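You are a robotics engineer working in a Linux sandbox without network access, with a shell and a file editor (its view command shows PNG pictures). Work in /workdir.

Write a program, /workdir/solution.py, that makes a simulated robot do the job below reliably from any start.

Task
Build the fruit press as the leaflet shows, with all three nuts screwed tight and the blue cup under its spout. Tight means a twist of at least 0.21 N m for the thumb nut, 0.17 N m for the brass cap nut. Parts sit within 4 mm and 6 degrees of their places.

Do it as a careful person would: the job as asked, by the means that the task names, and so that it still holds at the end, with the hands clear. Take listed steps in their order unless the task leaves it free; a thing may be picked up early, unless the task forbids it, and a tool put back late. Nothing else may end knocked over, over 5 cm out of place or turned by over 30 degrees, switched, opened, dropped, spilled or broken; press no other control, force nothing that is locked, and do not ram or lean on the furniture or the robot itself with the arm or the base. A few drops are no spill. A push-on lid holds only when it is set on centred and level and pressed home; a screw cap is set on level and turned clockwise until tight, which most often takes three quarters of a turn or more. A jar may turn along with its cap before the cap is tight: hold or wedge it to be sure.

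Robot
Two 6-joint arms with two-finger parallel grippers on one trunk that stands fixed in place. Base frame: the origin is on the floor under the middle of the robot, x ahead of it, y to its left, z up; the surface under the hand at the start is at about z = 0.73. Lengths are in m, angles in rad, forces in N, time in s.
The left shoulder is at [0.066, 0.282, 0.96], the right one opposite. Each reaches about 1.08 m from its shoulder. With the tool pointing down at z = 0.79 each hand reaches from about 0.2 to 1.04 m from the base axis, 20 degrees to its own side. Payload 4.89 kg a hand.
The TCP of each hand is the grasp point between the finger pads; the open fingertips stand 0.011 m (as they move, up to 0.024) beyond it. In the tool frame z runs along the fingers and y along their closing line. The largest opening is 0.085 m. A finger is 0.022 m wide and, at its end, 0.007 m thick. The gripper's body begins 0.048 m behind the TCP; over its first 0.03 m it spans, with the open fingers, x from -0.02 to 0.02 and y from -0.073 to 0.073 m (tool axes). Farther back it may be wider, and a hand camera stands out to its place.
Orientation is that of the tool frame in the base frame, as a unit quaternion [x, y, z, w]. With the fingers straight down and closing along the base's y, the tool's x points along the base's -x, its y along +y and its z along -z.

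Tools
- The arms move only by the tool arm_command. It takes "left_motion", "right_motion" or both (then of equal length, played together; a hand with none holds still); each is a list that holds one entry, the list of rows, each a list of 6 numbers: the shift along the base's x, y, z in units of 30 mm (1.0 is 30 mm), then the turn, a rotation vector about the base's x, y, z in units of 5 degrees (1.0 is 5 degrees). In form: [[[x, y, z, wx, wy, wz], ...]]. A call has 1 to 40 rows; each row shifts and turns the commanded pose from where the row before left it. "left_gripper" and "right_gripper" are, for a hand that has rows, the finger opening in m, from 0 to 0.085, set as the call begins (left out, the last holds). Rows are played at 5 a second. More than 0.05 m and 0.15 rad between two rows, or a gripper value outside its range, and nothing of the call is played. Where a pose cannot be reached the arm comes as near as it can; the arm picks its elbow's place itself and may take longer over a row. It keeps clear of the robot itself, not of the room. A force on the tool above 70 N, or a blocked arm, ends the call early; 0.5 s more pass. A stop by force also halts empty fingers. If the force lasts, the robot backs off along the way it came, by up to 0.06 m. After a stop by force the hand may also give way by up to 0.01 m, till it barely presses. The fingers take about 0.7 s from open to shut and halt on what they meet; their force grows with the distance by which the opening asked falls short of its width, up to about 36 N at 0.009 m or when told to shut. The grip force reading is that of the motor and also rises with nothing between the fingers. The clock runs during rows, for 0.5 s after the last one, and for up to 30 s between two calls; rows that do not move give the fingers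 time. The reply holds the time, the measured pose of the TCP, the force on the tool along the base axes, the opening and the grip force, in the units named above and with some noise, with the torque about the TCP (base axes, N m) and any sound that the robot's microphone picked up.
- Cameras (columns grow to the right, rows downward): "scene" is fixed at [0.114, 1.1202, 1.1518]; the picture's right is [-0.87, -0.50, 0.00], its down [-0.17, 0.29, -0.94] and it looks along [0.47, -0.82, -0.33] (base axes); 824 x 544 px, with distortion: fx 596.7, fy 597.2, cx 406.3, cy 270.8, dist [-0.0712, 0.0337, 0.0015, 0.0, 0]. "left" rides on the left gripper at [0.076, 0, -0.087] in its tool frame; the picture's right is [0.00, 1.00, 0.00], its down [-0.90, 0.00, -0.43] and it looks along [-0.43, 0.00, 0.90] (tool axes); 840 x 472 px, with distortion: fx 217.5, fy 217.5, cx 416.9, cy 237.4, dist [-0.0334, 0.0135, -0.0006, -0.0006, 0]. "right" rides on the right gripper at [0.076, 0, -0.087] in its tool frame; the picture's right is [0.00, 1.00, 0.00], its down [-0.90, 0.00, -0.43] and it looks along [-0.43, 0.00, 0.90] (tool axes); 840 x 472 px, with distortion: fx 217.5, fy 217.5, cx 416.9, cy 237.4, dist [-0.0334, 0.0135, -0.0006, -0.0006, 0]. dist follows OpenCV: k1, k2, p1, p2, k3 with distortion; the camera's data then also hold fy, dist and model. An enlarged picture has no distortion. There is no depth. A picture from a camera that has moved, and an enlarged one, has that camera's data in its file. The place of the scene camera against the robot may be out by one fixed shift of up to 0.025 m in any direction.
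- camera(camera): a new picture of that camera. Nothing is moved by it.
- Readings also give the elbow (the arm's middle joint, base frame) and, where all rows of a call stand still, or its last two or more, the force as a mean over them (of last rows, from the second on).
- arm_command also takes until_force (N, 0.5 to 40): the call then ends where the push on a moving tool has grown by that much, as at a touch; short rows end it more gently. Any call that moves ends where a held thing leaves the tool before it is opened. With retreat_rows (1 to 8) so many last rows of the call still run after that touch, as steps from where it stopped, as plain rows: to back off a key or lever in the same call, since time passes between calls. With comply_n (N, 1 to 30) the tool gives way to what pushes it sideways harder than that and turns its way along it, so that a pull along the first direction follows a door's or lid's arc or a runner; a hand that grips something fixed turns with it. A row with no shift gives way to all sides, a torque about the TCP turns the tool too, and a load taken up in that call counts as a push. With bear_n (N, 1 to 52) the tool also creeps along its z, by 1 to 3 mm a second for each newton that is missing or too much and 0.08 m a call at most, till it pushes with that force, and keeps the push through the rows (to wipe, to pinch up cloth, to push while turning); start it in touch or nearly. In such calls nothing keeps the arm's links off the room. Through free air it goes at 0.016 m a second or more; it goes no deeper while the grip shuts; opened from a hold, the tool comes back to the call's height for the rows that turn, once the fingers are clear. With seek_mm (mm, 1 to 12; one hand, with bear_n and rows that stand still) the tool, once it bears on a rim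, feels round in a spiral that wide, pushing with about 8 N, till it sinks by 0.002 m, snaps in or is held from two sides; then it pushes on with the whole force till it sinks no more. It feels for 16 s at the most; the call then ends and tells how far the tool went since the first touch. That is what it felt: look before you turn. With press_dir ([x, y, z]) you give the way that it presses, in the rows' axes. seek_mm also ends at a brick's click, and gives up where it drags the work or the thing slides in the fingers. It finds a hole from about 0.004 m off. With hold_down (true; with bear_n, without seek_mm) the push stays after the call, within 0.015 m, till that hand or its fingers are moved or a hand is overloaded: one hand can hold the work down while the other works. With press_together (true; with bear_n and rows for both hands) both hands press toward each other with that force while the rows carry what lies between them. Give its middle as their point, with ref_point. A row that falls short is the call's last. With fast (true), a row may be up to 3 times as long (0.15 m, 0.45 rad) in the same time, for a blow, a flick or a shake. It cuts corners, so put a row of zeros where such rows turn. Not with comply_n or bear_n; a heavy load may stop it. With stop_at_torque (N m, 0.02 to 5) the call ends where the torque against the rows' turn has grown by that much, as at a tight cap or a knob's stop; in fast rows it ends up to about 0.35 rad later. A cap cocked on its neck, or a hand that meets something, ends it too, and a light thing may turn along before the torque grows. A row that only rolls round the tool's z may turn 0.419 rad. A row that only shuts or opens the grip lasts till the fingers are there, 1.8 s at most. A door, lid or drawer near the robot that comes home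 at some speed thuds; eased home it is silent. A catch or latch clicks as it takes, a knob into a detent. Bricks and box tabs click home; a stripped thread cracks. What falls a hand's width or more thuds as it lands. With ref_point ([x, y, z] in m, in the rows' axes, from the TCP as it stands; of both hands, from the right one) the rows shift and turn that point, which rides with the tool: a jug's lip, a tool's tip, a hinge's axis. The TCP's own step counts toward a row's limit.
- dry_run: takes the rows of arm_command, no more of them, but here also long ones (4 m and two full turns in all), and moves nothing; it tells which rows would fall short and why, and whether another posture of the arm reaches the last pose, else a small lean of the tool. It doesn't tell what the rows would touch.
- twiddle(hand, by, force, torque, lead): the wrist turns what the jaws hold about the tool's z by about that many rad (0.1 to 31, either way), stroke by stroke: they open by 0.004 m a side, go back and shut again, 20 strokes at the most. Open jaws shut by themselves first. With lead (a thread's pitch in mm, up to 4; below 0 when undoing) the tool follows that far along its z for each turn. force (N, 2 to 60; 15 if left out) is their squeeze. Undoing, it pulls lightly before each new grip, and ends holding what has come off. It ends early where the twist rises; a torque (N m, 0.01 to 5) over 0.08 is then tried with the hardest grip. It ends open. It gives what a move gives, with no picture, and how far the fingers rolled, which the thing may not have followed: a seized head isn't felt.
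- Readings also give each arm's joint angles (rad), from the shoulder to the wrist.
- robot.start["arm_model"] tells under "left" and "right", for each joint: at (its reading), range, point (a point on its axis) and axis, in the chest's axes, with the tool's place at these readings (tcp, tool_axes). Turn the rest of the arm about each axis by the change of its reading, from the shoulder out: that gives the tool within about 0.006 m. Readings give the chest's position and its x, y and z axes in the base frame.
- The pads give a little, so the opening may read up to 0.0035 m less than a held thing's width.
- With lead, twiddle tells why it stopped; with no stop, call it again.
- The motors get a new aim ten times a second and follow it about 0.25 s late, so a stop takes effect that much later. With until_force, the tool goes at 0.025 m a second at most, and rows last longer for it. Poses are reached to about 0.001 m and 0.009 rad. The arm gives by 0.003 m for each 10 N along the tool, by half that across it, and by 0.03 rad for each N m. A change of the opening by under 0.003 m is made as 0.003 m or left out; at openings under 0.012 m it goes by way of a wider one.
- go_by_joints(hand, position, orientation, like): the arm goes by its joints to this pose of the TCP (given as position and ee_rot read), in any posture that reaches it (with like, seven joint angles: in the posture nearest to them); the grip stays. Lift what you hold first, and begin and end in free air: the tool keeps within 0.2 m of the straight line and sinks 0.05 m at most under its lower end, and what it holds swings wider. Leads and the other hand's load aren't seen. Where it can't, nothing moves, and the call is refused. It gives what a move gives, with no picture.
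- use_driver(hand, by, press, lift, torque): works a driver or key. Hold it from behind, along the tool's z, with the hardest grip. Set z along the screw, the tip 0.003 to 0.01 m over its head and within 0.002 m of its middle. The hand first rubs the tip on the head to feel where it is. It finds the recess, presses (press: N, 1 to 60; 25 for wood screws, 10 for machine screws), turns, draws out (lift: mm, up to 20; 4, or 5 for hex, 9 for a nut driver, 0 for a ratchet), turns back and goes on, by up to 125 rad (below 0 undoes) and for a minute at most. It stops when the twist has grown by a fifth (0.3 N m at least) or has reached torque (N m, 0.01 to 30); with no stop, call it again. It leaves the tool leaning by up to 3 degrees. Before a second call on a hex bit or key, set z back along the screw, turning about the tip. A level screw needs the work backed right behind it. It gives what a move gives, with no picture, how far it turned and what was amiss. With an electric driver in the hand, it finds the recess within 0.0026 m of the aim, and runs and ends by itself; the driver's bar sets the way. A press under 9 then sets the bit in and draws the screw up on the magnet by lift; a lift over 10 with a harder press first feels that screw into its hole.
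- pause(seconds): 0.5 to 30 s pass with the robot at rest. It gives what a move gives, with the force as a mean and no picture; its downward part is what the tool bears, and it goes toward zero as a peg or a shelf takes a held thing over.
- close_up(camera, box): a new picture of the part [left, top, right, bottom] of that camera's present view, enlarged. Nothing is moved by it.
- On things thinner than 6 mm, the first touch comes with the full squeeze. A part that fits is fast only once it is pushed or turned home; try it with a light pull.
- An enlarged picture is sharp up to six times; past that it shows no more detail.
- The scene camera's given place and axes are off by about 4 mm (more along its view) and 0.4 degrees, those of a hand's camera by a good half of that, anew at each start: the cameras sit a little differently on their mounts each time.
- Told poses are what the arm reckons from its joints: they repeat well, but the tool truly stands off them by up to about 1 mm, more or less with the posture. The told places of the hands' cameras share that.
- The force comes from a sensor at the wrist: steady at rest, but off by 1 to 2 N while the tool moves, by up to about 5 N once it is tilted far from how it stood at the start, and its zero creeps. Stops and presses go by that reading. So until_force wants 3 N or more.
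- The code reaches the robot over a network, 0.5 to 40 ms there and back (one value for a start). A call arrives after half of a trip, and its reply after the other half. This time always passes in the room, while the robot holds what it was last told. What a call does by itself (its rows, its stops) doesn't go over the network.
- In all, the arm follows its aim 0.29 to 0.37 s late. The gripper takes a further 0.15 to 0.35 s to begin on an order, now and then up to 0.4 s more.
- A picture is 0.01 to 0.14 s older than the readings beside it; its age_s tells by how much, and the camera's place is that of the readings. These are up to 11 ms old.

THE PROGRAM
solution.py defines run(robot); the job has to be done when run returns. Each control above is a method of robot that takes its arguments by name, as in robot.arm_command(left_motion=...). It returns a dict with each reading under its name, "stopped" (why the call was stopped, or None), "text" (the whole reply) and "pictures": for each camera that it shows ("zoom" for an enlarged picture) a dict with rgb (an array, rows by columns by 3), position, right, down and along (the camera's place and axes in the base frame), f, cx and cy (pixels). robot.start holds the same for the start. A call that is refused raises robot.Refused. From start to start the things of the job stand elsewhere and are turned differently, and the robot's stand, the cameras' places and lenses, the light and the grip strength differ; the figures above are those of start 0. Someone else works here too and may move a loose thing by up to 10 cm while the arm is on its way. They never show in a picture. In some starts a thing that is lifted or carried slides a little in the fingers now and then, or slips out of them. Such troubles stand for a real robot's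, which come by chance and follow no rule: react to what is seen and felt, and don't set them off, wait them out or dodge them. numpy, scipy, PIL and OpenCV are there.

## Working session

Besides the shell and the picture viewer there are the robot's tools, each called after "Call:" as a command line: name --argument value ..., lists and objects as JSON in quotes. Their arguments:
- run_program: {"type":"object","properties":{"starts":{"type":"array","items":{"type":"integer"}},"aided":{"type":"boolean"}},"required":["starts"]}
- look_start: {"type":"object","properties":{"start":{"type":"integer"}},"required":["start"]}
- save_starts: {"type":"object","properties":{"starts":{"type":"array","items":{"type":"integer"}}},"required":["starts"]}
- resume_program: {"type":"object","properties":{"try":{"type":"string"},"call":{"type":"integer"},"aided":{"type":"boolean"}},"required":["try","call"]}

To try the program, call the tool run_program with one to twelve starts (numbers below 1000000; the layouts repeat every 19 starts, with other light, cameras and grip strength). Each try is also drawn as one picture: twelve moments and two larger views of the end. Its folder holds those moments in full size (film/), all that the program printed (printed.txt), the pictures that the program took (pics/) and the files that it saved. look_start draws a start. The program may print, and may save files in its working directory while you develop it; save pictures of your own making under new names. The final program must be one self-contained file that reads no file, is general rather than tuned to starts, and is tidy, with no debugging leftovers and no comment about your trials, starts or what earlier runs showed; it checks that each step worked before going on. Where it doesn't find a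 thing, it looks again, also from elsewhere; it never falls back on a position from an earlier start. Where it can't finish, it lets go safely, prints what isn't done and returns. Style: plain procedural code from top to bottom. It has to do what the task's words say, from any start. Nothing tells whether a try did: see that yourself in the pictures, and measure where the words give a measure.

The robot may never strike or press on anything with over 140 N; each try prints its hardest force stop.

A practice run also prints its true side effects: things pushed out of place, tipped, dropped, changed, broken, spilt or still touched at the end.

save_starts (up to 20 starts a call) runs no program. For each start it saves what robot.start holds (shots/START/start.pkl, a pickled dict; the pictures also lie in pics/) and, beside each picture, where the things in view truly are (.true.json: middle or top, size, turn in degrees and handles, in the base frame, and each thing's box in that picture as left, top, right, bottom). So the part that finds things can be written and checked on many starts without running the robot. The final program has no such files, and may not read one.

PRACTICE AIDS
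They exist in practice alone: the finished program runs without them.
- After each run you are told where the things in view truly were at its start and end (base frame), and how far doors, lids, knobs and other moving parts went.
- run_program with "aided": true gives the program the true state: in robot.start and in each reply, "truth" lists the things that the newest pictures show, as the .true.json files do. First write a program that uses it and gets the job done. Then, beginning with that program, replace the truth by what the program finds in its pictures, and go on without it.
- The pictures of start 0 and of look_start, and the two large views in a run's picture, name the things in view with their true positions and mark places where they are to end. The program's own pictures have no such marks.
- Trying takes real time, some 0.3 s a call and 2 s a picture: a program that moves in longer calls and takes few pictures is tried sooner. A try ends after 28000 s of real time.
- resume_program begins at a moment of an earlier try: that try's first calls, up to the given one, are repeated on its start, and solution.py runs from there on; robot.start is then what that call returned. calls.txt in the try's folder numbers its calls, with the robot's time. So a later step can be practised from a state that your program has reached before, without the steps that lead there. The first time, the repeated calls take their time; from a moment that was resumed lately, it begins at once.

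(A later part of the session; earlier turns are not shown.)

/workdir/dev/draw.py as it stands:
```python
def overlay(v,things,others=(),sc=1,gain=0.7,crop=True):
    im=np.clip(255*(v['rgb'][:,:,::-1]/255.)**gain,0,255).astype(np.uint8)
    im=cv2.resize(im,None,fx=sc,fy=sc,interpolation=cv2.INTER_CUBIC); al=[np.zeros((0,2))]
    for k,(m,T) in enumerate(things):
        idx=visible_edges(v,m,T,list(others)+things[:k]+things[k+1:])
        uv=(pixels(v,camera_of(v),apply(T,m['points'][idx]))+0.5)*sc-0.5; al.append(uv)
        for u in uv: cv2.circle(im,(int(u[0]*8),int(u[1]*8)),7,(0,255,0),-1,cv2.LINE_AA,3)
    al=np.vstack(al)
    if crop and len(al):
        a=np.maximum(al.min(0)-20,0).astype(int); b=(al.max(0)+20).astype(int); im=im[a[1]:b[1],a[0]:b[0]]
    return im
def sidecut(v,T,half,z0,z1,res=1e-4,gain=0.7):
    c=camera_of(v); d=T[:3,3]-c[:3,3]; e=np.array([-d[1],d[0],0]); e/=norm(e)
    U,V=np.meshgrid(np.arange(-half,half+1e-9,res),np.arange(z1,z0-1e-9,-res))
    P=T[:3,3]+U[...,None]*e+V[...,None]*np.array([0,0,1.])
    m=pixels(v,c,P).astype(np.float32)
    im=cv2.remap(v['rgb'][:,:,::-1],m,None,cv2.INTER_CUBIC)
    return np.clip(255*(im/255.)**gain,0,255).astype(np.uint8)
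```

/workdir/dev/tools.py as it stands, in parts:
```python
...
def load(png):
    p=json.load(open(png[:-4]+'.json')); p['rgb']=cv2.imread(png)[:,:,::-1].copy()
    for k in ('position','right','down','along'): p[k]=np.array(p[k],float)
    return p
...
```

```bash
cd /workdir; cat src/55_handle* src/60_run*; cat dev/hooks.py dev/x_steps.py dev/build.py dev/lg.sh; cat dev/cfg.json
```

```text
# ---------------------------------------------------------------- taking parts and setting them down

# kind: the grip's offset along the part's y, the fingertips' height, the opening, the width (mm), the turn (degrees)
GRIPS = {
    "stand": (82, 71.5, 26, 8.3, 0),
    "cup": (0, 36, 76, 57, 0),
    "pan": (75.4, 5.5, 16, 5.7, 0),
    "floor": (-57.6, 15.2, 11, 5.7, 0),
    "stave": (0, 66, 22, 9, 0),
    "hoop": (52.7, 10, 26, 17.3, 0),
    "plunger": (0, 68, 48, 32, 0),
    "crossbar": (0, 74, 26, 10.6, 45),
    "thumb nut": (0, 6, 44, 29.8, 0),
    "handwheel": (0, 3.5, 46, 34.7, 45),
    "cap nut": (0, 4, 39, 24.8, 0),
}
LET_GO_ABOVE = {"pan": 0.005}  # the outer finger meets the stand's ring before the pan is down


def widths_of(name):
    """The opening for reaching round the part, and its width in the grip."""
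    return np.divide(GRIPS[kind_of(name)][2:4], 1000)


def grips_of(name):
    """The tool's poses for the grip, in the part's frame.

    The pan is taken between two of its lugs. A finger gets only 6 mm into a slot of the floor; leaning outward puts
    the other one lower on the wall, by as much as lets the squeeze balance the floor's weight."""
    y, tip, _, width, turn = GRIPS[kind_of(name)]
    lean = np.clip((165 / STATE["squeeze"] - 3) / 17, 0.07, 0.24) if name == "floor" else 0
    return [at(degrees=bearing) @ at(0, y, tip - 14.5 * lean) @ twist((0, 0, 0, lean, 0, 0))
            @ at(0, 0, 1000 * fingertip(width / 1000), turn + flip) @ DOWN
            for bearing in ((-36, 36) if name == "pan" else (0,)) for flip in (0, 180)]


def turns(count):
    return [frame(yaw=2 * np.pi * k / count) for k in range(count)]


def equal_turns(name):
    return turns(1 if name == "stand" else model_of(name)["symmetry"] or 24)


def hover_height(name):
    """How far above its grip the hand waits while it looks."""
    return model_of(name)["corners"][:, 2].max() - GRIPS[kind_of(name)][1] / 1000 + 0.022


def ranked(hand, name, poses, grip, lift, without):
    """(cost, index) of the part's poses at which this grip has room, the easiest first."""
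    maps = [height_map(margin, name, *without) for margin in (0.002, 0.005, 0.012)]
    options = []
    for k, T in enumerate(poses):
        tight = [headroom(hand, T @ grip, widths_of(name)[0], heights) < 0 for heights in maps]
        if not tight[0] and arm_points(hand, shifted(T @ grip, dz=lift)) is not None:
            options.append((abs(posture(hand, T @ grip)[1]) + 3 * tight[1] + 1.5 * tight[2], k))
    return sorted(options)


def fixtures_at(name):
    return [other for other in WORLD if kind_of(other) == "holder" and apart(WORLD[other], WORLD[name]) < 0.006]


def plan(hand, name, goals, entry):
    """The easiest way for this hand: the part's pose, the grip on it and the goal's index; or None."""
    sources = [WORLD[name] @ turn for turn in equal_turns(name)]
    basket = [other for other in BUILT if kind_of(other) in ("pan", "floor", "stave", "hoop", "crossbar", "handwheel")]
    ways = []
    for grip in grips_of(name):
        picks = ranked(hand, name, sources, grip, hover_height(name), ())
        places = ranked(hand, name, [shifted(T, dz=LET_GO_ABOVE.get(name, 0)) for T in goals], grip, entry + 0.025, basket) if picks else []
        ways += [(a + b, sources[i], grip, j) for a, i in picks[:2] for b, j in places[:2]]
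    for _, source, grip, j in sorted(ways, key=lambda way: way[0]):
        if route(hand, shifted(source @ grip, dz=0.03), shifted(goals[j] @ grip, dz=entry + 0.025),
                 widths_of(name)[1], (name, inv(grip))):
            return source, grip, j
    return None


def settled(T):
    """The pose made level, if it nearly is."""
    return frame(T[:3, 3], yaw_of(T)) if tilt_of(T) < 0.04 else T


def holding(hand):
    return hand in HELD and abs(opening(hand) - widths_of(HELD[hand][0])[1]) < 0.005 and opening(hand) > 0.0004


def pick(hand, name, source, grip):
    """Takes the part, looking at it once more just before, and lifts it."""
    model, (gap, width) = model_of(name), widths_of(name)
    WORLD[name] = source
    take_turn(hand)
    hover = shifted(source @ grip, dz=hover_height(name))
    heights = height_map(0.015)
    sides = [shifted(hover @ frame((0, y, 0)), dz=dz) for dz in (0.05, 0.1) for y in (0.07, -0.07)]
    views = []
    for T in [T for T in sides if headroom(hand, T, gap, heights) > 0.015][:1] + [hover]:
        travel(hand, T, gap)
        views.append(look_at(hand, name, source))
    others = scenery(name)
    T, _ = fit(views, model, source, FREE, FAR, others)
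    note("  free fit", name, _mm(source, T), "z", (T[2, 3] - STATE["table"]) * 1000)
    T, _ = fit(views, model, settled(T), np.multiply(FREE, (1, 1, 1, 0, 0, 1)), NEAR[1:], others)
    quality = score(views[-1:], model, T, others)
    note("  level fit", _mm(source, T), "z", (T[2, 3] - STATE["table"]) * 1000, quality); keep("pick" + name, views, [(model, T)], others)
    if quality < 0.35:
        find(name, [source[:2, 3]] + stations())
        raise Setback(f"the {kind_of(name)} was not where it had been")
    WORLD[name] = T
    goal = T @ grip
    glide(hand, shifted(goal, dz=hover_height(name) - 0.017))
    note("  above", _mm(shifted(goal, dz=hover_height(name) - 0.017), tool(hand)))
    glide(hand, shifted(goal, dz=-0.0012 * (name == "floor")), 0.004, until_force=4)
    note("  at grip", _mm(goal, tool(hand)))
    if tool(hand)[2, 3] > goal[2, 3] + 0.003:
        glide(hand, hover)
        raise Setback(f"the fingers did not get round the {kind_of(name)}")
    set_fingers(hand, width - 0.005 if name == "cup" else 0)
    HELD[hand] = (name, frame((inv(tool(hand)) @ goal)[:3, 3] * (1, 0, 1)) @ inv(grip))
    del WORLD[name]
    rise(hand, 0.03, 0.008)
    if not holding(hand):
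        raise Setback(f"the {kind_of(name)} did not stay in the fingers")


def measure_hold(hand):
    """Finds anew how the part sits in the fingers."""
    name, hold = HELD[hand]
    model, before, others = model_of(name), tool(hand) @ hold, scenery()
    views = [look(hand, np.vstack([apply(shifted(before, dz=dz), model["corners"]) for dz in (0, -0.008)]))]
    pinch = inv(hold) @ frame((0, 0, 0.015))
    sag = 0.06 * (GRIPS[kind_of(name)][0] != 0)
    slack = (0.001, 0.001, 0.003, sag, 0.05, 0.04 * (kind_of(name) != "stave"))
    slides = [pinch @ twist((0, 0, dz, rx, ry, 0)) @ inv(pinch) for dz in np.arange(-2, 13) * 0.001
              for rx in np.unique(np.arange(-7, 8) * sag / 2) for ry in np.arange(-4, 5) * 0.035]
    T, quality = fit(views, model, before, slack, NEAR, others, pinch)
    T2, quality2 = fit(views, model, likeliest(views, model, before, slides, others, 0.0007), slack, NEAR, others, pinch)
    note("  hold", _mm(before, T), quality, _mm(before, T2), quality2, "rel", (inv(tool(hand)) @ T)[:3, 3] * 1000)
    if quality2 > quality + 0.05:
        T, quality = T2, quality2
    keep("hold" + name, views, [(model, T)], others)
    HELD[hand] = (name, inv(tool(hand)) @ T)
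    return quality


def set_on(hand, support, place, entry):
    """Lowers the held part to its place, which is given in the support's frame; tells how far above it stopped."""
    name = HELD[hand][0]
    travel(hand, shifted(WORLD[support] @ place, dz=entry + 0.025) @ inv(HELD[hand][1]))
    measure_hold(hand)
    views = [look_at(hand, support, WORLD[support]), look(hand, near_points(name, WORLD[support] @ place))]
    hold = HELD[hand][1]
    others = scenery(support) + [(model_of(name), tool(hand) @ hold)]
    T, quality = fit(views, model_of(support), WORLD[support], (0.002, 0.002, 0, 0, 0, 0.01), NEAR, others)
    note("  support", support, _mm(WORLD[support], T), quality); keep("set" + name, views, [(model_of(support), T), others[-1]], others[:-1])
    WORLD[support] = T
    goal = T @ place @ inv(hold)
    glide(hand, shifted(goal, dz=entry + 0.012))
    glide(hand, shifted(goal, dz=entry + 0.004))
    note("  above", _mm(shifted(goal, dz=entry + 0.004), tool(hand)))
    glide(hand, shifted(goal, dz=-0.006), 0.003, until_force=4 if name == 'cup' else 10)
    note("  down", _mm(goal, tool(hand)))
    return tool(hand)[2, 3] - goal[2, 3]


def near_points(name, T):
    corners = model_of(name)["corners"]
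    low = apply(T, corners[corners[:, 2] < 0.025])
    return np.vstack([low + offset for offset in rod(0.02, -0.01, 0.01, sides=4)])


def let_go(hand):
    name, hold = HELD.pop(hand)
    WORLD[name] = tool(hand) @ hold
    set_fingers(hand, widths_of(name)[0])
    rise(hand, hover_height(name), 0.01)


def check(hand, name, goal):
    view = look_at(hand, name, goal)
    others = scenery(name)
    T, quality = fit([view], model_of(name), goal, (0.003, 0.003, 0.0005, 0.02, 0.02, 0.05), NEAR, others)
    note("  check", _mm(goal, T), quality); keep("check" + name, [view], [(model_of(name), T)], others)
    WORLD[name] = T if kind_of(name) == "stave" else settled(T)


def press_hoop(hand):
    """Presses the hoop home with both open fingers, one way and then crosswise; tells how high it still stands."""
    top = WORLD["floor"] @ at(z=HOOP_SEAT + 20)
    for force in (12, 22):
        gaps = []
        for roll in (-0.8, 0.8):
            travel(hand, pointing_down(hand, top[:3, 3] + (0, 0, fingertip(OPEN) + 0.012), roll), OPEN)
            feel_down(hand, 0.024, force)
            gaps.append(tool(hand)[2, 3] - fingertip(OPEN) - top[2, 3])
        note("  pressed", np.multiply(gaps, 1000))
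        if max(gaps) < 0.0015:
            break
    rise(hand, 0.03)
    return max(gaps)


def screw(hand, pitch, torque):
    for _ in range(3):
        reply = call("twiddle", hand=hand, by=31, force=25, torque=torque, lead=pitch)
        note(reply["text"])
        break


# ---------------------------------------------------------------- the leaflet's steps

def leaflet_steps():
    """(kind, what it sits on, its place there, its equal turns, the height in mm over which it is guided)"""
    slots = (90, 54, 126, 18, 162, 198, 342, 234, 306, 270)
    return [("cup", "stand", at(y=-CUP_OUT, degrees=90), 2, 0),
            ("pan", "stand", at(z=PLATE_TOP), 1, 10.5),
            ("floor", "pan", at(z=PAN_FLOOR), 1, 9),
            *[("stave", "floor", at(degrees=a - 90) @ at(y=SLOT_RADIUS, z=SLOT_FLOOR), 2, 17) for a in slots],
            ("hoop", "floor", at(z=HOOP_SEAT), 10, 17),
            ("plunger", "floor", at(z=21), 24, 74),
            ("crossbar", "stand", at(z=POST_TOP), 2, 32),
            *[("thumb nut", "crossbar", at(x=x, z=20.3), 24, 12) for x in (-POST_X, POST_X)],
            ("handwheel", "crossbar", at(z=72.5), 4, 28),
            ("cap nut", "crossbar", at(z=89), 24, 11)]


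THREADS = {"thumb nut": (1.25, 0.30), "cap nut": (1.0, 0.25)}  # pitch (mm) and tightening torque (N m)


def install(kind, support, place, count, entry):
    entry /= 1000
    places = [place @ turn for turn in turns(count)]
    goals = [WORLD[support] @ place for place in places]
    names = sorted((name for name in WORLD if kind_of(name) == kind and name not in BUILT),
                   key=lambda name: norm(WORLD[name][:3, 3] - BASE["left"]))
    for hand, name in [(hand, name) for hand in HANDS for name in names]:
        way = plan(hand, name, goals, entry)
        if way:
            break
    else:
        raise Setback(f"neither hand can bring the {kind} to its place")
    source, grip, k = way
    note("==", name, hand, "call", _N[0], "rolls", posture(hand, source @ grip)[1], posture(hand, goals[k] @ grip)[1])
    pick(hand, name, source, grip)
    left = set_on(hand, support, places[k], entry)
    if kind in THREADS:
        screw(hand, *THREADS[kind])
    let_go(hand)
    if kind == "hoop":
        press_hoop(hand)
    check(hand, name, WORLD[support] @ places[k])
    WORLD[name] = WORLD[name] @ inv(turns(count)[k])
    BUILT.append(name)


def run(robot):
    begin(robot)
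    survey()
    for step in leaflet_steps():
        install(*step)
    for hand in HANDS:
        park(hand)


# ================= dev hooks
import pickle as _pk, time as _time, os as _os, json as _json, traceback as _tb
_LOG = open('log.txt', 'w', buffering=1)
_N = [0]
_T0 = _time.time()
def note(*a):
    t = ' '.join(str(np.round(x, 2) if isinstance(x, (float, np.floating, np.ndarray)) else x) for x in a)
    _LOG.write(' ' + t.strip() if t.startswith('      resid') else '\n' + t); _LOG.flush()
def _mm(A, B):
    return '[%.1f %.1f %.1f | %.1f %.1f %.1f]' % tuple(np.r_[(B - A)[:3, 3] * 1000, np.degrees(turn_between(A, B))])
_call = call
def call(control, **a):
    r = _call(control, **a); _N[0] += 1
    if control not in ('close_up', 'camera'):
        h = a.get('hand') or ('left' if 'left_motion' in a else 'right')
        o = {k: (round(v, 4) if isinstance(v, float) else v) for k, v in a.items() if 'motion' not in k}
        note('    #%d %.0fs %s %s n=%d' % (_N[0], r['time'], control[:3], h[0], len(a.get(h + '_motion', [[]])[0])), o or '', r[h + '_position'], 'F', r[h + '_wrist_force'], 'w', str(r[h + '_width']), str(r[h + '_gripper_force']), (r['stopped'] or '')[:160],
             *[l for l in r['text'].split('\n') if 'sound' in l or 'hear' in l or (control == 'twiddle' and not l.startswith(('left_', 'right_', 'chest', 'time', 'left j', 'right j')))])
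    return r
exec(open('/workdir/dev/draw.py').read())
def keep(tag, views, things, others=()):
    _os.makedirs('ov', exist_ok=True)
    for k, v in enumerate(views):
        cv2.imwrite('ov/%04d_%s_%d.jpg' % (_N[0], tag.replace(' ', ''), k), overlay(v, list(things), others, crop=False), [1, 85])
def strip(v):
    return dict(v, blurred={})

_RECORDS = ('READINGS', 'AIM', 'BASE', 'LENS', 'BALANCE', 'CAMERA', 'MOUNT', 'WORLD', 'HELD', 'BUILT')
def _save(k):
    d = {n: globals()[n] for n in _RECORDS if n != 'READINGS'}; d['LENS'] = {h: strip(v) for h, v in LENS.items()}
    d['STATE'] = {a: b for a, b in STATE.items() if a != 'robot'}; d['N'] = _N[0]
    _pk.dump(d, open('state%02d.pkl' % k, 'wb'))
    note('STEP', k, 'after call', _N[0], 'real', round(_time.time() - _T0))
def run(robot):
    cfg = _json.load(open('/workdir/dev/cfg.json')); first = 0
    try:
        if 'arm_model' in robot.start and robot.start['time'] < 0.1:
            begin(robot); survey()
            for n, T in WORLD.items():
                if 'holder' not in n and n[:5] != 'stave': note(n, np.round(T[:3, 3], 4).tolist(), np.degrees(yaw_of(T)))
            note('table', STATE['table'] * 1000, *[_mm(np.eye(4), MOUNT[h]) for h in HANDS])
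        else:
            first = cfg['first']; d = _pk.load(open('/workdir/runs/%s/state%02d.pkl' % (cfg['from'], first), 'rb'))
            for n in _RECORDS[1:-1]: globals()[n].update(d[n])
            BUILT.extend(d['BUILT']); STATE.update(d['STATE'], robot=robot); READINGS.update(robot.start); _N[0] = d['N']
            for h in HANDS:
                if norm((AIM[h] - tool(h))[:3, 3]) > 0.0015: AIM[h] = tool(h)
        exec(cfg.get('pre', ''), globals()); k = first - 1
        for k, step in list(enumerate(leaflet_steps()))[first:cfg['last'] + 1]:
            _save(k); install(*step)
        _save(k + 1)
        if cfg.get('post'): exec(open('/workdir/dev/' + cfg['post']).read(), globals())
    except Exception:
        note(_tb.format_exc())
import sys,glob
src=''.join(open(f).read() for f in sorted(glob.glob('/workdir/src/[0-8]*.py')))
extra=''.join(open('/workdir/dev/'+f).read() for f in sys.argv[1:])
open('/workdir/solution.py','w').write(src+extra)
compile(src+extra,'solution.py','exec'); print(len(src.split('\n')),'lines')
#!/bin/bash
# lg.sh [pattern] : last run's log
d=$(ls -d /workdir/runs/* | tail -1); echo $d
sed -e 's/stopped in row \([0-9]*\) ([a-z]* hand): the force on the tool changed.*tool got/TOUCH \1/' -e "s/'\(left\|right\)_gripper'/g/" $d/log.txt | grep -E "${1:-.}" | cut -c1-200
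{"first":16,"last":21,"from":"020_start17"}
```

```bash
cd /workdir; tail -n 60 runs/024_start17/log.txt | cut -c1-420
```

```text
  hold [0.9 -0.1 -1.2 | -0.2 -0.6 0.0] 0.53 [0.9 -0.1 -1.2 | -0.2 -0.6 0.0] 0.53 rel [-0.95  0.17 30.55]
  support crossbar [0.2 -0.1 0.0 | 0.0 0.0 0.2] 0.49
    #370 682s arm l n=2  [0.5255, 0.1452, 1.0049] F [0.3, -1.0, 0.6] w 0.0285 28.2  resid [-0.3 -0.1 0.2 | -0.2 -0.2 -0.1]
    #371 683s arm l n=2  [0.5255, 0.1453, 0.9966] F [0.0, -1.1, 0.0] w 0.0285 28.6  resid [-0.3 -0.0 -0.1 | -0.3 -0.3 -0.1]
  above [-0.3 -0.0 -0.1 | -0.3 -0.3 -0.1]
    #372 685s arm l n=10 {'until_force': 10} [0.5263, 0.1446, 0.9877] F [1.0, -1.4, 1.1] w 0.0285 28.8 stopped in row 6 (left hand): the force on the tool changed by as much as was asked; the commanded pose now lies on the row's line, as far along as the tool got resid [0.6 -0.7 0.0 | -0.3 -0.3 -0.1]
  down [0.5 -0.7 7.0 | -0.3 -0.3 -0.1]
    #373 754s twi l n=0 {'hand': 'left', 'by': 31, 'force': 25, 'torque': 0.3, 'lead': 1.25} [0.527, 0.1444, 0.984] F [0.1, -0.8, -0.1] w 0.0441 0.0  fingers rolled: 18.326 strokes: 7
time: 754.1
left_position: [0.527, 0.1444, 0.984]
left_ee_rot: [0.993, 0.118, -0.005, -0.003]
left_wrist_force: [0.1, -0.8, -0.1]
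left_mean force: [-0.04, -0.9, -0.15]
left_wrist_torque: [0.11, 0.01, 0.03]
left_width: 0.0441
left_gripper_force: 0.0
left_joint angles: [0.284, 0.159, 0.0, 1.812, 1.96, 1.573, -2.621]
left_elbow: [0.122, 0.394, 1.3799]
right_position: [0.4004, -0.6609, 1.14]
right_ee_rot: [0.455, 0.891, 0.001, -0.002]
right_wrist_force: [-0.4, -0.4, -0.6]
right_mean force: [-0.4, -0.46, -0.56]
right_wrist_torque: [0.04, -0.08, 0.0]
right_width: 0.0603
right_gripper_force: 0.0
right_joint angles: [-0.942, -0.227, 0.0, 1.777, 1.545, 1.571, 0.003]
right_elbow: [0.0089, -0.3389, 1.374]
chest position: [0.0001, 0.0001, 0.9601]
chest axes: [[1.0, 0.0, 0.0], [0.0, 1.0, 0.0], [0.0, 0.0, 1.0]]
fingers rolled: 18.326
strokes: 7
    #374 755s arm l n=2 {'left_gripper': 0.044} [0.5271, 0.1444, 0.984] F [0.0, -1.0, -0.2] w 0.0441 0.0  resid [1.4 -0.9 -3.7 | -1.6 0.6 -149.5]
    #375 757s arm l n=5  [0.5268, 0.1444, 1.0206] F [-0.4, -1.1, -0.4] w 0.0441 0.2  resid [-0.3 0.0 -0.4 | 0.0 0.0 0.0]
  check [-1.8 -0.9 1.8 | 0.2 1.2 0.0] 0.47
STEP 18 after call 376 real 602
== handwheel right call 376 rolls 0.28 -0.04
    #377 765s arm l n=35  [0.3996, 0.6593, 1.1399] F [-0.1, -0.7, 0.0] w 0.0441 0.0  resid [-0.5 -0.8 -0.2 | 0.1 -0.2 0.0]
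    #378 771s arm r n=24 {'right_gripper': 0.046} [0.6328, -0.0309, 0.8454] F [-0.6, -0.8, -0.5] w 0.0459 0.1  resid [-0.0 -1.2 -0.6 | 0.1 0.1 -0.2]
    #380 773s arm r n=7 {'right_gripper': 0.046} [0.5831, 0.0191, 0.7957] F [-0.3, -0.5, -0.4] w 0.0459 0.0  resid [-0.5 -0.9 -0.3 | -0.1 0.3 -0.3]
  free fit handwheel [0.5 0.1 1.8 | 0.0 0.0 0.2] z 6.82
  level fit [0.5 0.1 1.8 | 0.0 0.0 0.2] z 6.82 0.71
    #382 775s arm r n=2  [0.5839, 0.0196, 0.7812] F [-0.4, -0.4, -0.4] w 0.0459 0.1  resid [-0.2 -0.5 0.3 | -0.1 0.3 0.1]
  above [-0.2 -0.5 0.3 | -0.1 0.3 0.1]
    #383 777s arm r n=7 {'until_force': 4} [0.5838, 0.0197, 0.7636] F [-0.1, -0.2, -0.3] w 0.0459 0.1  resid [-0.3 -0.4 0.2 | -0.1 0.3 0.1]
  at grip [-0.3 -0.4 0.2 | -0.1 0.3 0.1]
    #384 779s arm r n=2 {'right_gripper': 0.0} [0.5837, 0.0197, 0.7638] F [0.0, -0.2, -0.6] w 0.0339 28.9  resid [-0.2 -0.2 0.3 | -0.2 0.2 0.1]
    #385 781s arm r n=5  [0.584, 0.0202, 0.7935] F [-0.4, -0.4, -1.9] w 0.0339 28.8  resid [0.1 0.3 0.0 | -0.1 0.3 0.1]
    #386 783s arm r n=18  [0.5621, 0.1123, 1.0247] F [0.2, -1.0, -0.9] w 0.0 17.6 stopped in row 10 (right hand): the held thing left the tool; the commanded pose is now the measured one heard: thud resid [12.9 -55.3 46.7 | -0.2 0.2 1.3]
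Traceback (most recent call last):
  File "solution.py", line 1238, in run
    _save(k); install(*step)
              ~~~~~~~^^^^^^^
  File "solution.py", line 1169, in install
    left = set_on(hand, support, places[k], entry)
  File "solution.py", line 1073, in set_on
    travel(hand, shifted(WORLD[support] @ place, dz=entry + 0.025) @ inv(HELD[hand][1]))
    ~~~~~~^^^^^^^^^^^^^^^^^^^^^^^^^^^^^^^^^^^^^^^^^^^^^^^^^^^^^^^^^^^^^^^^^^^^^^^^^^^^^^
  File "solution.py", line 724, in travel
    raise Setback(f"the {hand} arm was held up on its way")
<run_path>.Setback: the right arm was held up on its way
```

```bash
cd /workdir; cat dev/eng.py dev/draw.py dev/mont.py; ls runs/024_start17 runs/024_start17/film; ls runs
```

```text
import sys; sys.path.insert(0,'/workdir/dev')
from tools import *
for f in sorted(glob.glob('/workdir/src/[0-8]*.py')): exec(compile(open(f).read(),f,'exec'))
STATE["table"]=0.73
BALANCE.update(left=np.ones(3,"f"),right=np.ones(3,"f"))
MOUNT.update({'left':np.eye(4),'right':np.eye(4)})
def note(*a): print(*a)
def mkview(p,hand=None):
    v=dict(p); T=np.eye(4); T[:3,:3]=Rotation.from_matrix(np.c_[p['right'],p['down'],p['along']]).as_matrix(); T[:3,3]=p['position']
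    v['told']=T; v['blurred']={}; v['fingers']=[]
    if hand: v['hand']=hand
    return v
exec(open('/workdir/dev/draw.py').read())
def restore(run,k):
    d=pickle.load(open(glob.glob('/workdir/runs/%03d_*'%run)[0]+'/state%02d.pkl'%k,'rb'))
    for n in ('AIM','BASE','LENS','BALANCE','CAMERA','MOUNT','WORLD','HELD'): globals()[n].clear(); globals()[n].update(d[n])
    BUILT[:]=d['BUILT']; STATE.update(d['STATE']); return d
def pview(run,n,hand='left',width=85):
    v=mkview(load(glob.glob('/workdir/runs/%03d_*'%run)[0]+'/pics/%03d_zoom.png'%n),hand)
    v['fingers']=[(hand_shape(width),v['told']@inv(CAMERA[hand]))]; return v
def _mm(A, B):
    return '[%.1f %.1f %.1f | %.1f %.1f %.1f]' % tuple(np.r_[(B - A)[:3, 3] * 1000, np.degrees(turn_between(A, B))])
def overlay(v,things,others=(),sc=1,gain=0.7,crop=True):
    im=np.clip(255*(v['rgb'][:,:,::-1]/255.)**gain,0,255).astype(np.uint8)
    im=cv2.resize(im,None,fx=sc,fy=sc,interpolation=cv2.INTER_CUBIC); al=[np.zeros((0,2))]
    for k,(m,T) in enumerate(things):
        idx=visible_edges(v,m,T,list(others)+things[:k]+things[k+1:])
        uv=(pixels(v,camera_of(v),apply(T,m['points'][idx]))+0.5)*sc-0.5; al.append(uv)
        for u in uv: cv2.circle(im,(int(u[0]*8),int(u[1]*8)),7,(0,255,0),-1,cv2.LINE_AA,3)
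    al=np.vstack(al)
    if crop and len(al):
        a=np.maximum(al.min(0)-20,0).astype(int); b=(al.max(0)+20).astype(int); im=im[a[1]:b[1],a[0]:b[0]]
    return im
def sidecut(v,T,half,z0,z1,res=1e-4,gain=0.7):
    c=camera_of(v); d=T[:3,3]-c[:3,3]; e=np.array([-d[1],d[0],0]); e/=norm(e)
    U,V=np.meshgrid(np.arange(-half,half+1e-9,res),np.arange(z1,z0-1e-9,-res))
    P=T[:3,3]+U[...,None]*e+V[...,None]*np.array([0,0,1.])
    m=pixels(v,c,P).astype(np.float32)
    im=cv2.remap(v['rgb'][:,:,::-1],m,None,cv2.INTER_CUBIC)
    return np.clip(255*(im/255.)**gain,0,255).astype(np.uint8)
import sys,cv2,numpy as np,glob
def mont(ims,cols,out='/workdir/m.png',scale=1):
    h=max(i.shape[0] for i in ims); w=max(i.shape[1] for i in ims)
    ims=[cv2.copyMakeBorder(i,0,h-i.shape[0],0,w-i.shape[1],0) for i in ims]
    while len(ims)%cols: ims.append(ims[0]*0)
    m=np.vstack([np.hstack(ims[j:j+cols]) for j in range(0,len(ims),cols)])
    if scale!=1: m=cv2.resize(m,None,fx=scale,fy=scale,interpolation=cv2.INTER_AREA)
    cv2.imwrite(out,m)
if __name__=='__main__':
    cols=int(sys.argv[1]); scale=float(sys.argv[2])
    mont([cv2.imread(f) for f in sys.argv[3:]],cols,scale=scale)
runs/024_start17:
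calls.txt
film
film.png
log.txt
ov
pics
printed.txt
solution.py
state16.pkl
state17.pkl
state18.pkl

runs/024_start17/film:
00_507s.png
01_507s.png
02_535s.png
03_535s.png
04_564s.png
05_564s.png
06_659s.png
07_659s.png
08_754s.png
09_754s.png
10_783s.png
11_783s.png
002_start0
003_start4
004_start4
005_start4
006_start17
007_start17
008_start17
009_start0
009_start1
009_start13
010_start17
011_start17
012_start17
013_start17
014_start17
015_start17
016_start17
017_start17
018_start17
019_start17
020_start17
021_start17
022_start17
023_start17
024_start17
```

View /workdir/runs/024_start17/film.png

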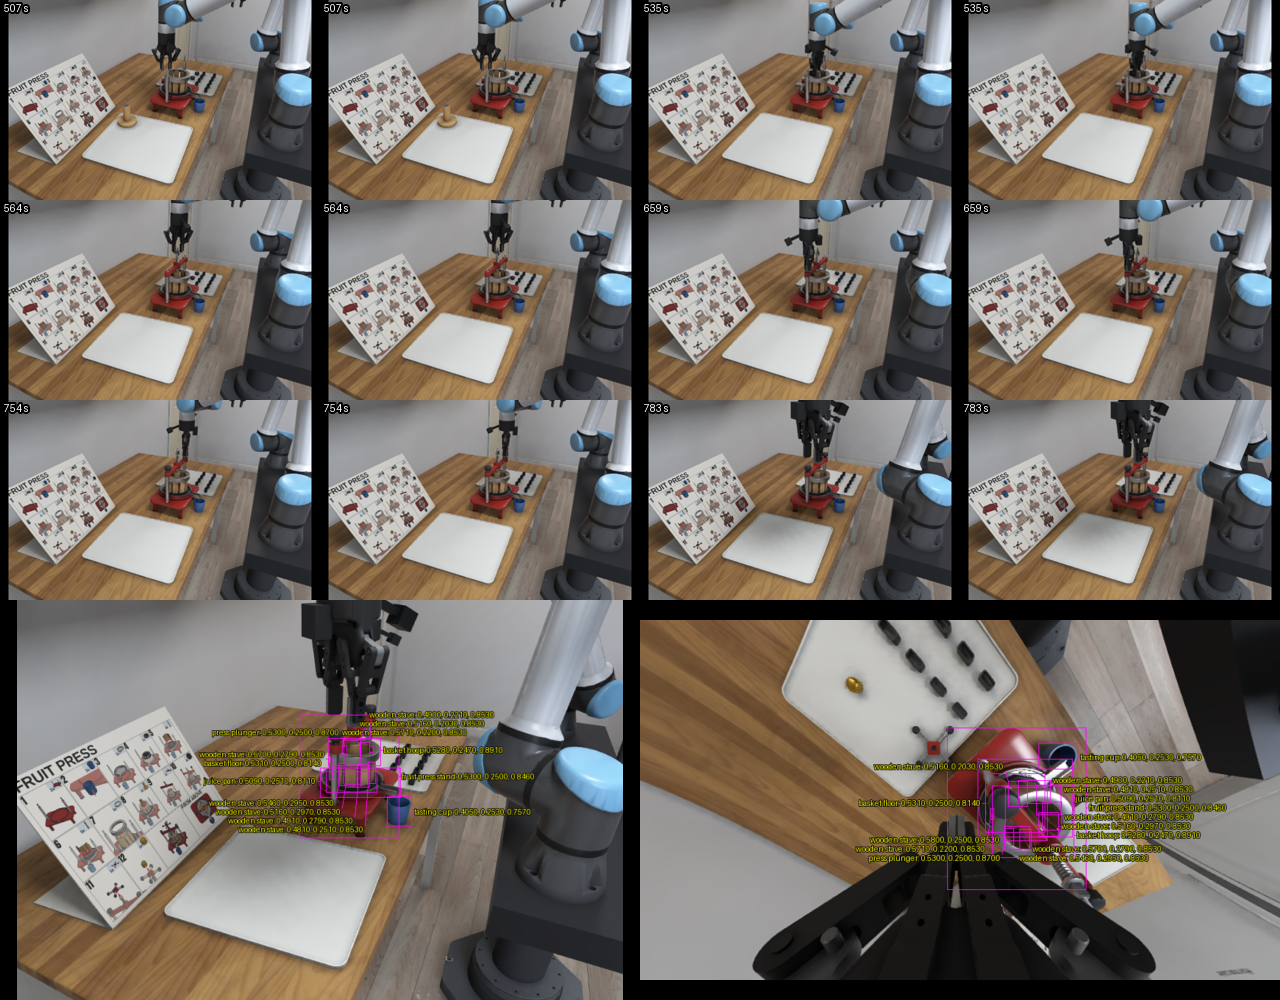

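```bash
cd /workdir; cat runs/024_start17/printed.txt | tail -20; tail -5 runs/024_start17/calls.txt | cut -c1-300; cat dev/tools.py | head -40
```

```text
382 774.7 s arm_command
383 776.8 s arm_command
384 778.9 s arm_command
385 780.6 s arm_command
386 783.4 s arm_command
import numpy as np, cv2, json, pickle, glob, sys
sys.path.insert(0,'/workdir/dev')
from mont import mont
def load(png):
    p=json.load(open(png[:-4]+'.json')); p['rgb']=cv2.imread(png)[:,:,::-1].copy()
    for k in ('position','right','down','along'): p[k]=np.array(p[k],float)
    return p
def proj(pic,P):
    d=np.asarray(P,float)-pic['position']
    z=d@pic['along']; z=np.where(z>1e-3,z,1e-3); x=d@pic['right']/z; y=d@pic['down']/z
    k=pic.get('dist',[0]*5); r2=np.minimum(x*x+y*y,6); s=1+k[0]*r2+k[1]*r2*r2
    xd=x*s+2*k[2]*x*y+k[3]*(r2+2*x*x); yd=y*s+k[2]*(r2+2*y*y)+2*k[3]*x*y
    return np.stack([pic['cx']+pic['f']*xd,pic['cy']+pic.get('fy',pic['f'])*yd],-1)
def ortho(pic,c,z,half,res,yaw=0):
    # picture right = local +x, up = local +y
    hx,hy=(half,half) if np.isscalar(half) else half
    u=np.arange(-hx,hx+1e-9,res); v=np.arange(hy,-hy-1e-9,-res)
    U,V=np.meshgrid(u,v); a=np.radians(yaw)
    P=np.stack([c[0]+U*np.cos(a)-V*np.sin(a),c[1]+U*np.sin(a)+V*np.cos(a),U*0+z],-1)
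    m=proj(pic,P).astype(np.float32)
    return cv2.remap(pic['rgb'][:,:,::-1],m[...,0],m[...,1],cv2.INTER_CUBIC)
def grid(im,res,step=0.01,col=(0,255,0)):
    h,w=im.shape[:2]; o=im.copy()
    for i in range(-40,41):
        x=int(round((w-1)/2+i*step/res)); y=int(round((h-1)/2-i*step/res))
        if 0<=x<w: cv2.line(o,(x,0),(x,h),col,1); cv2.putText(im,str(int(round(i*step*1000))),(x+1,10),0,0.35,(0,255,255),1)
        if 0<=y<h: cv2.line(o,(0,y),(w,y),col,1); cv2.putText(im,str(int(round(i*step*1000))),(1,y-1),0,0.35,(0,255,255),1)
    return cv2.addWeighted(im,0.75,o,0.25,0)
def truth(i):
    d={}
    for c in ['scene','left','right']:
        for th in json.load(open(f'/workdir/shots/{i}/pics/000_{c}.true.json'))['things']: d[(th['name'],tuple(th['centre']))]=th
    o={}
    for k,v in d.items(): o.setdefault(k[0],[]).append(v)
    return o
```

```bash
cd /workdir; nproc; free -g | head -2; for d in runs/009_*; do echo $d; ls -l --time-style=full-iso $d | awk '{print $6,$7,$9}' | cut -c1-60; ls -l --time-style=full-iso $d/pics | sed -n '2p;$p' | awk '{print $7,$9}'; done; grep -n "STEP\|twi " runs/024_start17/log.txt | cut -c1-200; cat runs/024_start17/calls.txt | sed -n '1,3p;350,360p'
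```

```text
2
               total        used        free      shared  buff/cache   available
Mem:               3           0           3           0           0           3
runs/009_start0
  
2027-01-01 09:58:47.315556855 D.pkl
1970-01-01 00:00:00.000000000 calls.txt
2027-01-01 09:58:57.419557281 film
1970-01-01 00:00:00.000000000 film.png
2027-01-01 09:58:47.315556855 log.txt
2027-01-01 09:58:47.279619537 pics
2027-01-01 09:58:08.039921291 printed.txt
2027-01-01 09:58:07.758452569 solution.py
00:00:00.000000000 000_left.json
00:00:00.000000000 033_zoom.png
runs/009_start1
  
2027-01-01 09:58:49.267556937 D.pkl
1970-01-01 00:00:00.000000000 calls.txt
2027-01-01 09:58:59.663557376 film
1970-01-01 00:00:00.000000000 film.png
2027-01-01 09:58:49.267556937 log.txt
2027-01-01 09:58:49.247554045 pics
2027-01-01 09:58:07.789889652 printed.txt
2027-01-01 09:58:07.465390510 solution.py
00:00:00.000000000 000_left.json
00:00:00.000000000 033_zoom.png
runs/009_start13
  
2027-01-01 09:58:51.163557017 D.pkl
1970-01-01 00:00:00.000000000 calls.txt
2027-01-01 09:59:01.927557471 film
1970-01-01 00:00:00.000000000 film.png
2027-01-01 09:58:51.163557017 log.txt
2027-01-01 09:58:51.144438151 pics
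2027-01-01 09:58:08.278483971 printed.txt
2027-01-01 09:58:07.953879249 solution.py
00:00:00.000000000 000_left.json
00:00:00.000000000 033_zoom.png
2:STEP 16 after call 337 real 99
23:    #354 659s twi l n=0 {'hand': 'left', 'by': 31, 'force': 25, 'torque': 0.3, 'lead': 1.25} [0.5333, 0.3565, 0.9837] F [0.2, -1.0, 0.7] w 0.0441 0.1  fingers rolled: 18.5 strokes: 7
50:STEP 17 after call 357 real 340
70:    #373 754s twi l n=0 {'hand': 'left', 'by': 31, 'force': 25, 'torque': 0.3, 'lead': 1.25} [0.527, 0.1444, 0.984] F [0.1, -0.8, -0.1] w 0.0441 0.0  fingers rolled: 18.326 strokes: 7
97:STEP 18 after call 376 real 602
1 10.6 s arm_command
2 14.9 s arm_command
3 18.1 s arm_command
350 586.3 s close_up
351 587.6 s arm_command
352 588.7 s arm_command
353 590.5 s arm_command
354 658.8 s twiddle
355 659.9 s arm_command
356 661.6 s arm_command
357 661.6 s close_up
358 667.7 s arm_command
359 667.7 s close_up
360 669.9 s arm_command
```

```bash
cd /workdir; python -c "
import pickle,numpy as np
d=pickle.load(open('shots/0/start.pkl','rb'))
m=d['arm_model']['left']
for k in m: print(k, np.round(m[k],3).tolist())
print([k for k in d])
"; sed -n '1,22p' runs/024_start17/log.txt | cut -c1-220; grep -n "joint angles" runs/024_start17/log.txt; ls shots
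```

```text
at [-0.047, 0.109, 0.0, 1.494, 1.602, 1.57, -0.046]
range [[-2.967, 2.967], [-1.658, 1.955], [0.0, 0.0], [0.035, 2.862], [-1.152, 4.765], [-2.967, 2.967], [-3.054, 3.054]]
point [[0.06, 0.42, 0.0], [0.066, 0.282, 0.0], [0.066, 0.282, 0.0], [0.106, 0.415, 0.422], [0.498, 0.433, 0.41], [0.504, 0.306, 0.41], [0.603, 0.311, 0.31]]
axis [[0.0, 0.0, -1.0], [-0.046, 0.999, 0.0], [0.0, 0.0, 0.0], [-0.046, 0.999, 0.0], [0.046, -0.999, 0.0], [0.999, 0.046, -0.0], [0.0, 0.0, 1.0]]

STEP 16 after call 337 real 99
== thumb nut 1 left call 337 rolls 0.09 0.08
    #338 570s arm l n=15  [0.5714, -0.018, 0.8516] F [-0.2, -1.3, 0.1] w 0.0261 0.0  resid [-0.2 -0.4 0.1 | -0.0 -0.1 0.1]
    #339 572s arm l n=2 {'left_gripper': 0.044} [0.5714, -0.018, 0.8516] F [-0.2, -1.4, 0.1] w 0.0441 0.0  resid [-0.1 -0.2 0.0 | -0.0 -0.1 0.1]
    #341 574s arm l n=7 {'left_gripper': 0.044} [0.536, -0.0783, 0.8016] F [0.0, -0.8, 0.1] w 0.0441 0.1  resid [-0.6 -0.1 0.1 | -0.0 -0.1 0.1]
  free fit thumb nut 1 [0.6 0.7 0.3 | -0.2 1.3 -0.0] z 5.32
  level fit [1.1 0.6 0.1 | 0.0 0.0 0.0] z 5.12 0.46
    #343 576s arm l n=2  [0.5377, -0.0773, 0.7846] F [0.4, -1.6, 0.8] w 0.0441 0.1  resid [0.0 0.4 -0.0 | -0.0 -0.1 0.1]
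  above [0.0 0.4 -0.0 | -0.0 -0.1 0.1]
    #344 578s arm l n=7 {'until_force': 4} [0.5378, -0.0774, 0.7642] F [0.1, -1.1, 0.7] w 0.0441 0.0  resid [0.1 0.3 -0.4 | -0.0 -0.1 0.1]
  at grip [0.1 0.3 -0.4 | -0.0 -0.1 0.1]
    #345 579s arm l n=2 {'left_gripper': 0.0} [0.5378, -0.0774, 0.7642] F [-0.1, -0.9, 0.8] w 0.0285 29.1  resid [0.1 0.1 -0.2 | -0.0 -0.1 0.1]
    #346 581s arm l n=5  [0.5374, -0.0772, 0.7941] F [-0.1, -0.9, -0.3] w 0.0285 28.5  resid [-0.3 0.3 -0.3 | -0.0 -0.1 0.1]
    #347 586s arm l n=22  [0.5335, 0.3566, 1.016] F [-0.2, -1.5, 0.1] w 0.0285 28.9  resid [0.2 -0.6 -0.0 | -0.0 0.1 -0.1]
  hold [0.3 0.3 -0.4 | -0.0 0.2 0.0] 0.54 [0.2 0.3 -0.3 | -0.1 0.3 0.0] 0.54 rel [-0.4   0.21 29.31]
  support crossbar [-0.9 0.1 0.0 | 0.0 0.0 -0.7] 0.49
    #351 588s arm l n=2  [0.5336, 0.3565, 1.0034] F [0.4, -1.3, -0.2] w 0.0285 28.9  resid [0.4 -0.4 -0.1 | -0.1 0.3 -0.0]
    #352 589s arm l n=2  [0.5332, 0.3571, 0.9957] F [-0.1, -1.6, 0.2] w 0.0285 29.1  resid [-0.0 0.2 0.2 | -0.1 0.3 -0.0]
  above [-0.0 0.2 0.2 | -0.1 0.3 -0.0]
    #353 590s arm l n=10 {'until_force': 10} [0.5331, 0.3564, 0.9867] F [-0.3, -1.3, 1.5] w 0.0285 28.8 stopped in row 7 (left hand): the force on the tool changed by as much as was asked; the commanded pose now lies on 
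  down [-0.1 -0.5 7.2 | -0.1 0.3 -0.0]
32:left_joint angles: [-0.155, 0.002, 0.0, 1.986, 1.983, 1.564, -2.714]
41:right_joint angles: [-0.942, -0.227, 0.0, 1.777, 1.545, 1.571, 0.003]
79:left_joint angles: [0.284, 0.159, 0.0, 1.812, 1.96, 1.573, -2.621]
88:right_joint angles: [-0.942, -0.227, 0.0, 1.777, 1.545, 1.571, 0.003]
0
1
10
11
12
13
14
15
16
17
18
2
3
4
5
6
7
8
9Traceback (most recent call last):
  File "<string>", line 5, in <module>
    for k in m: print(k, np.round(m[k],3).tolist())
                         ~~~~~~~~^^^^^^^^
    return _wrapfunc(a, 'round', decimals=decimals, out=out)
    return _wrapit(obj, method, *args, **kwds)
    result = getattr(arr, method)(*args, **kwds)
numpy._core._exceptions._UFuncOutputCastingError: Cannot cast ufunc 'multiply' output from dtype('float64') to dtype('bool') with casting rule 'same_kind'
```

```bash
cd /workdir; python dev/mont.py 5 0.45 $(for i in $(seq 0 18); do echo shots/$i/pics/000_left.png; done)
```

```text
(no output)
```

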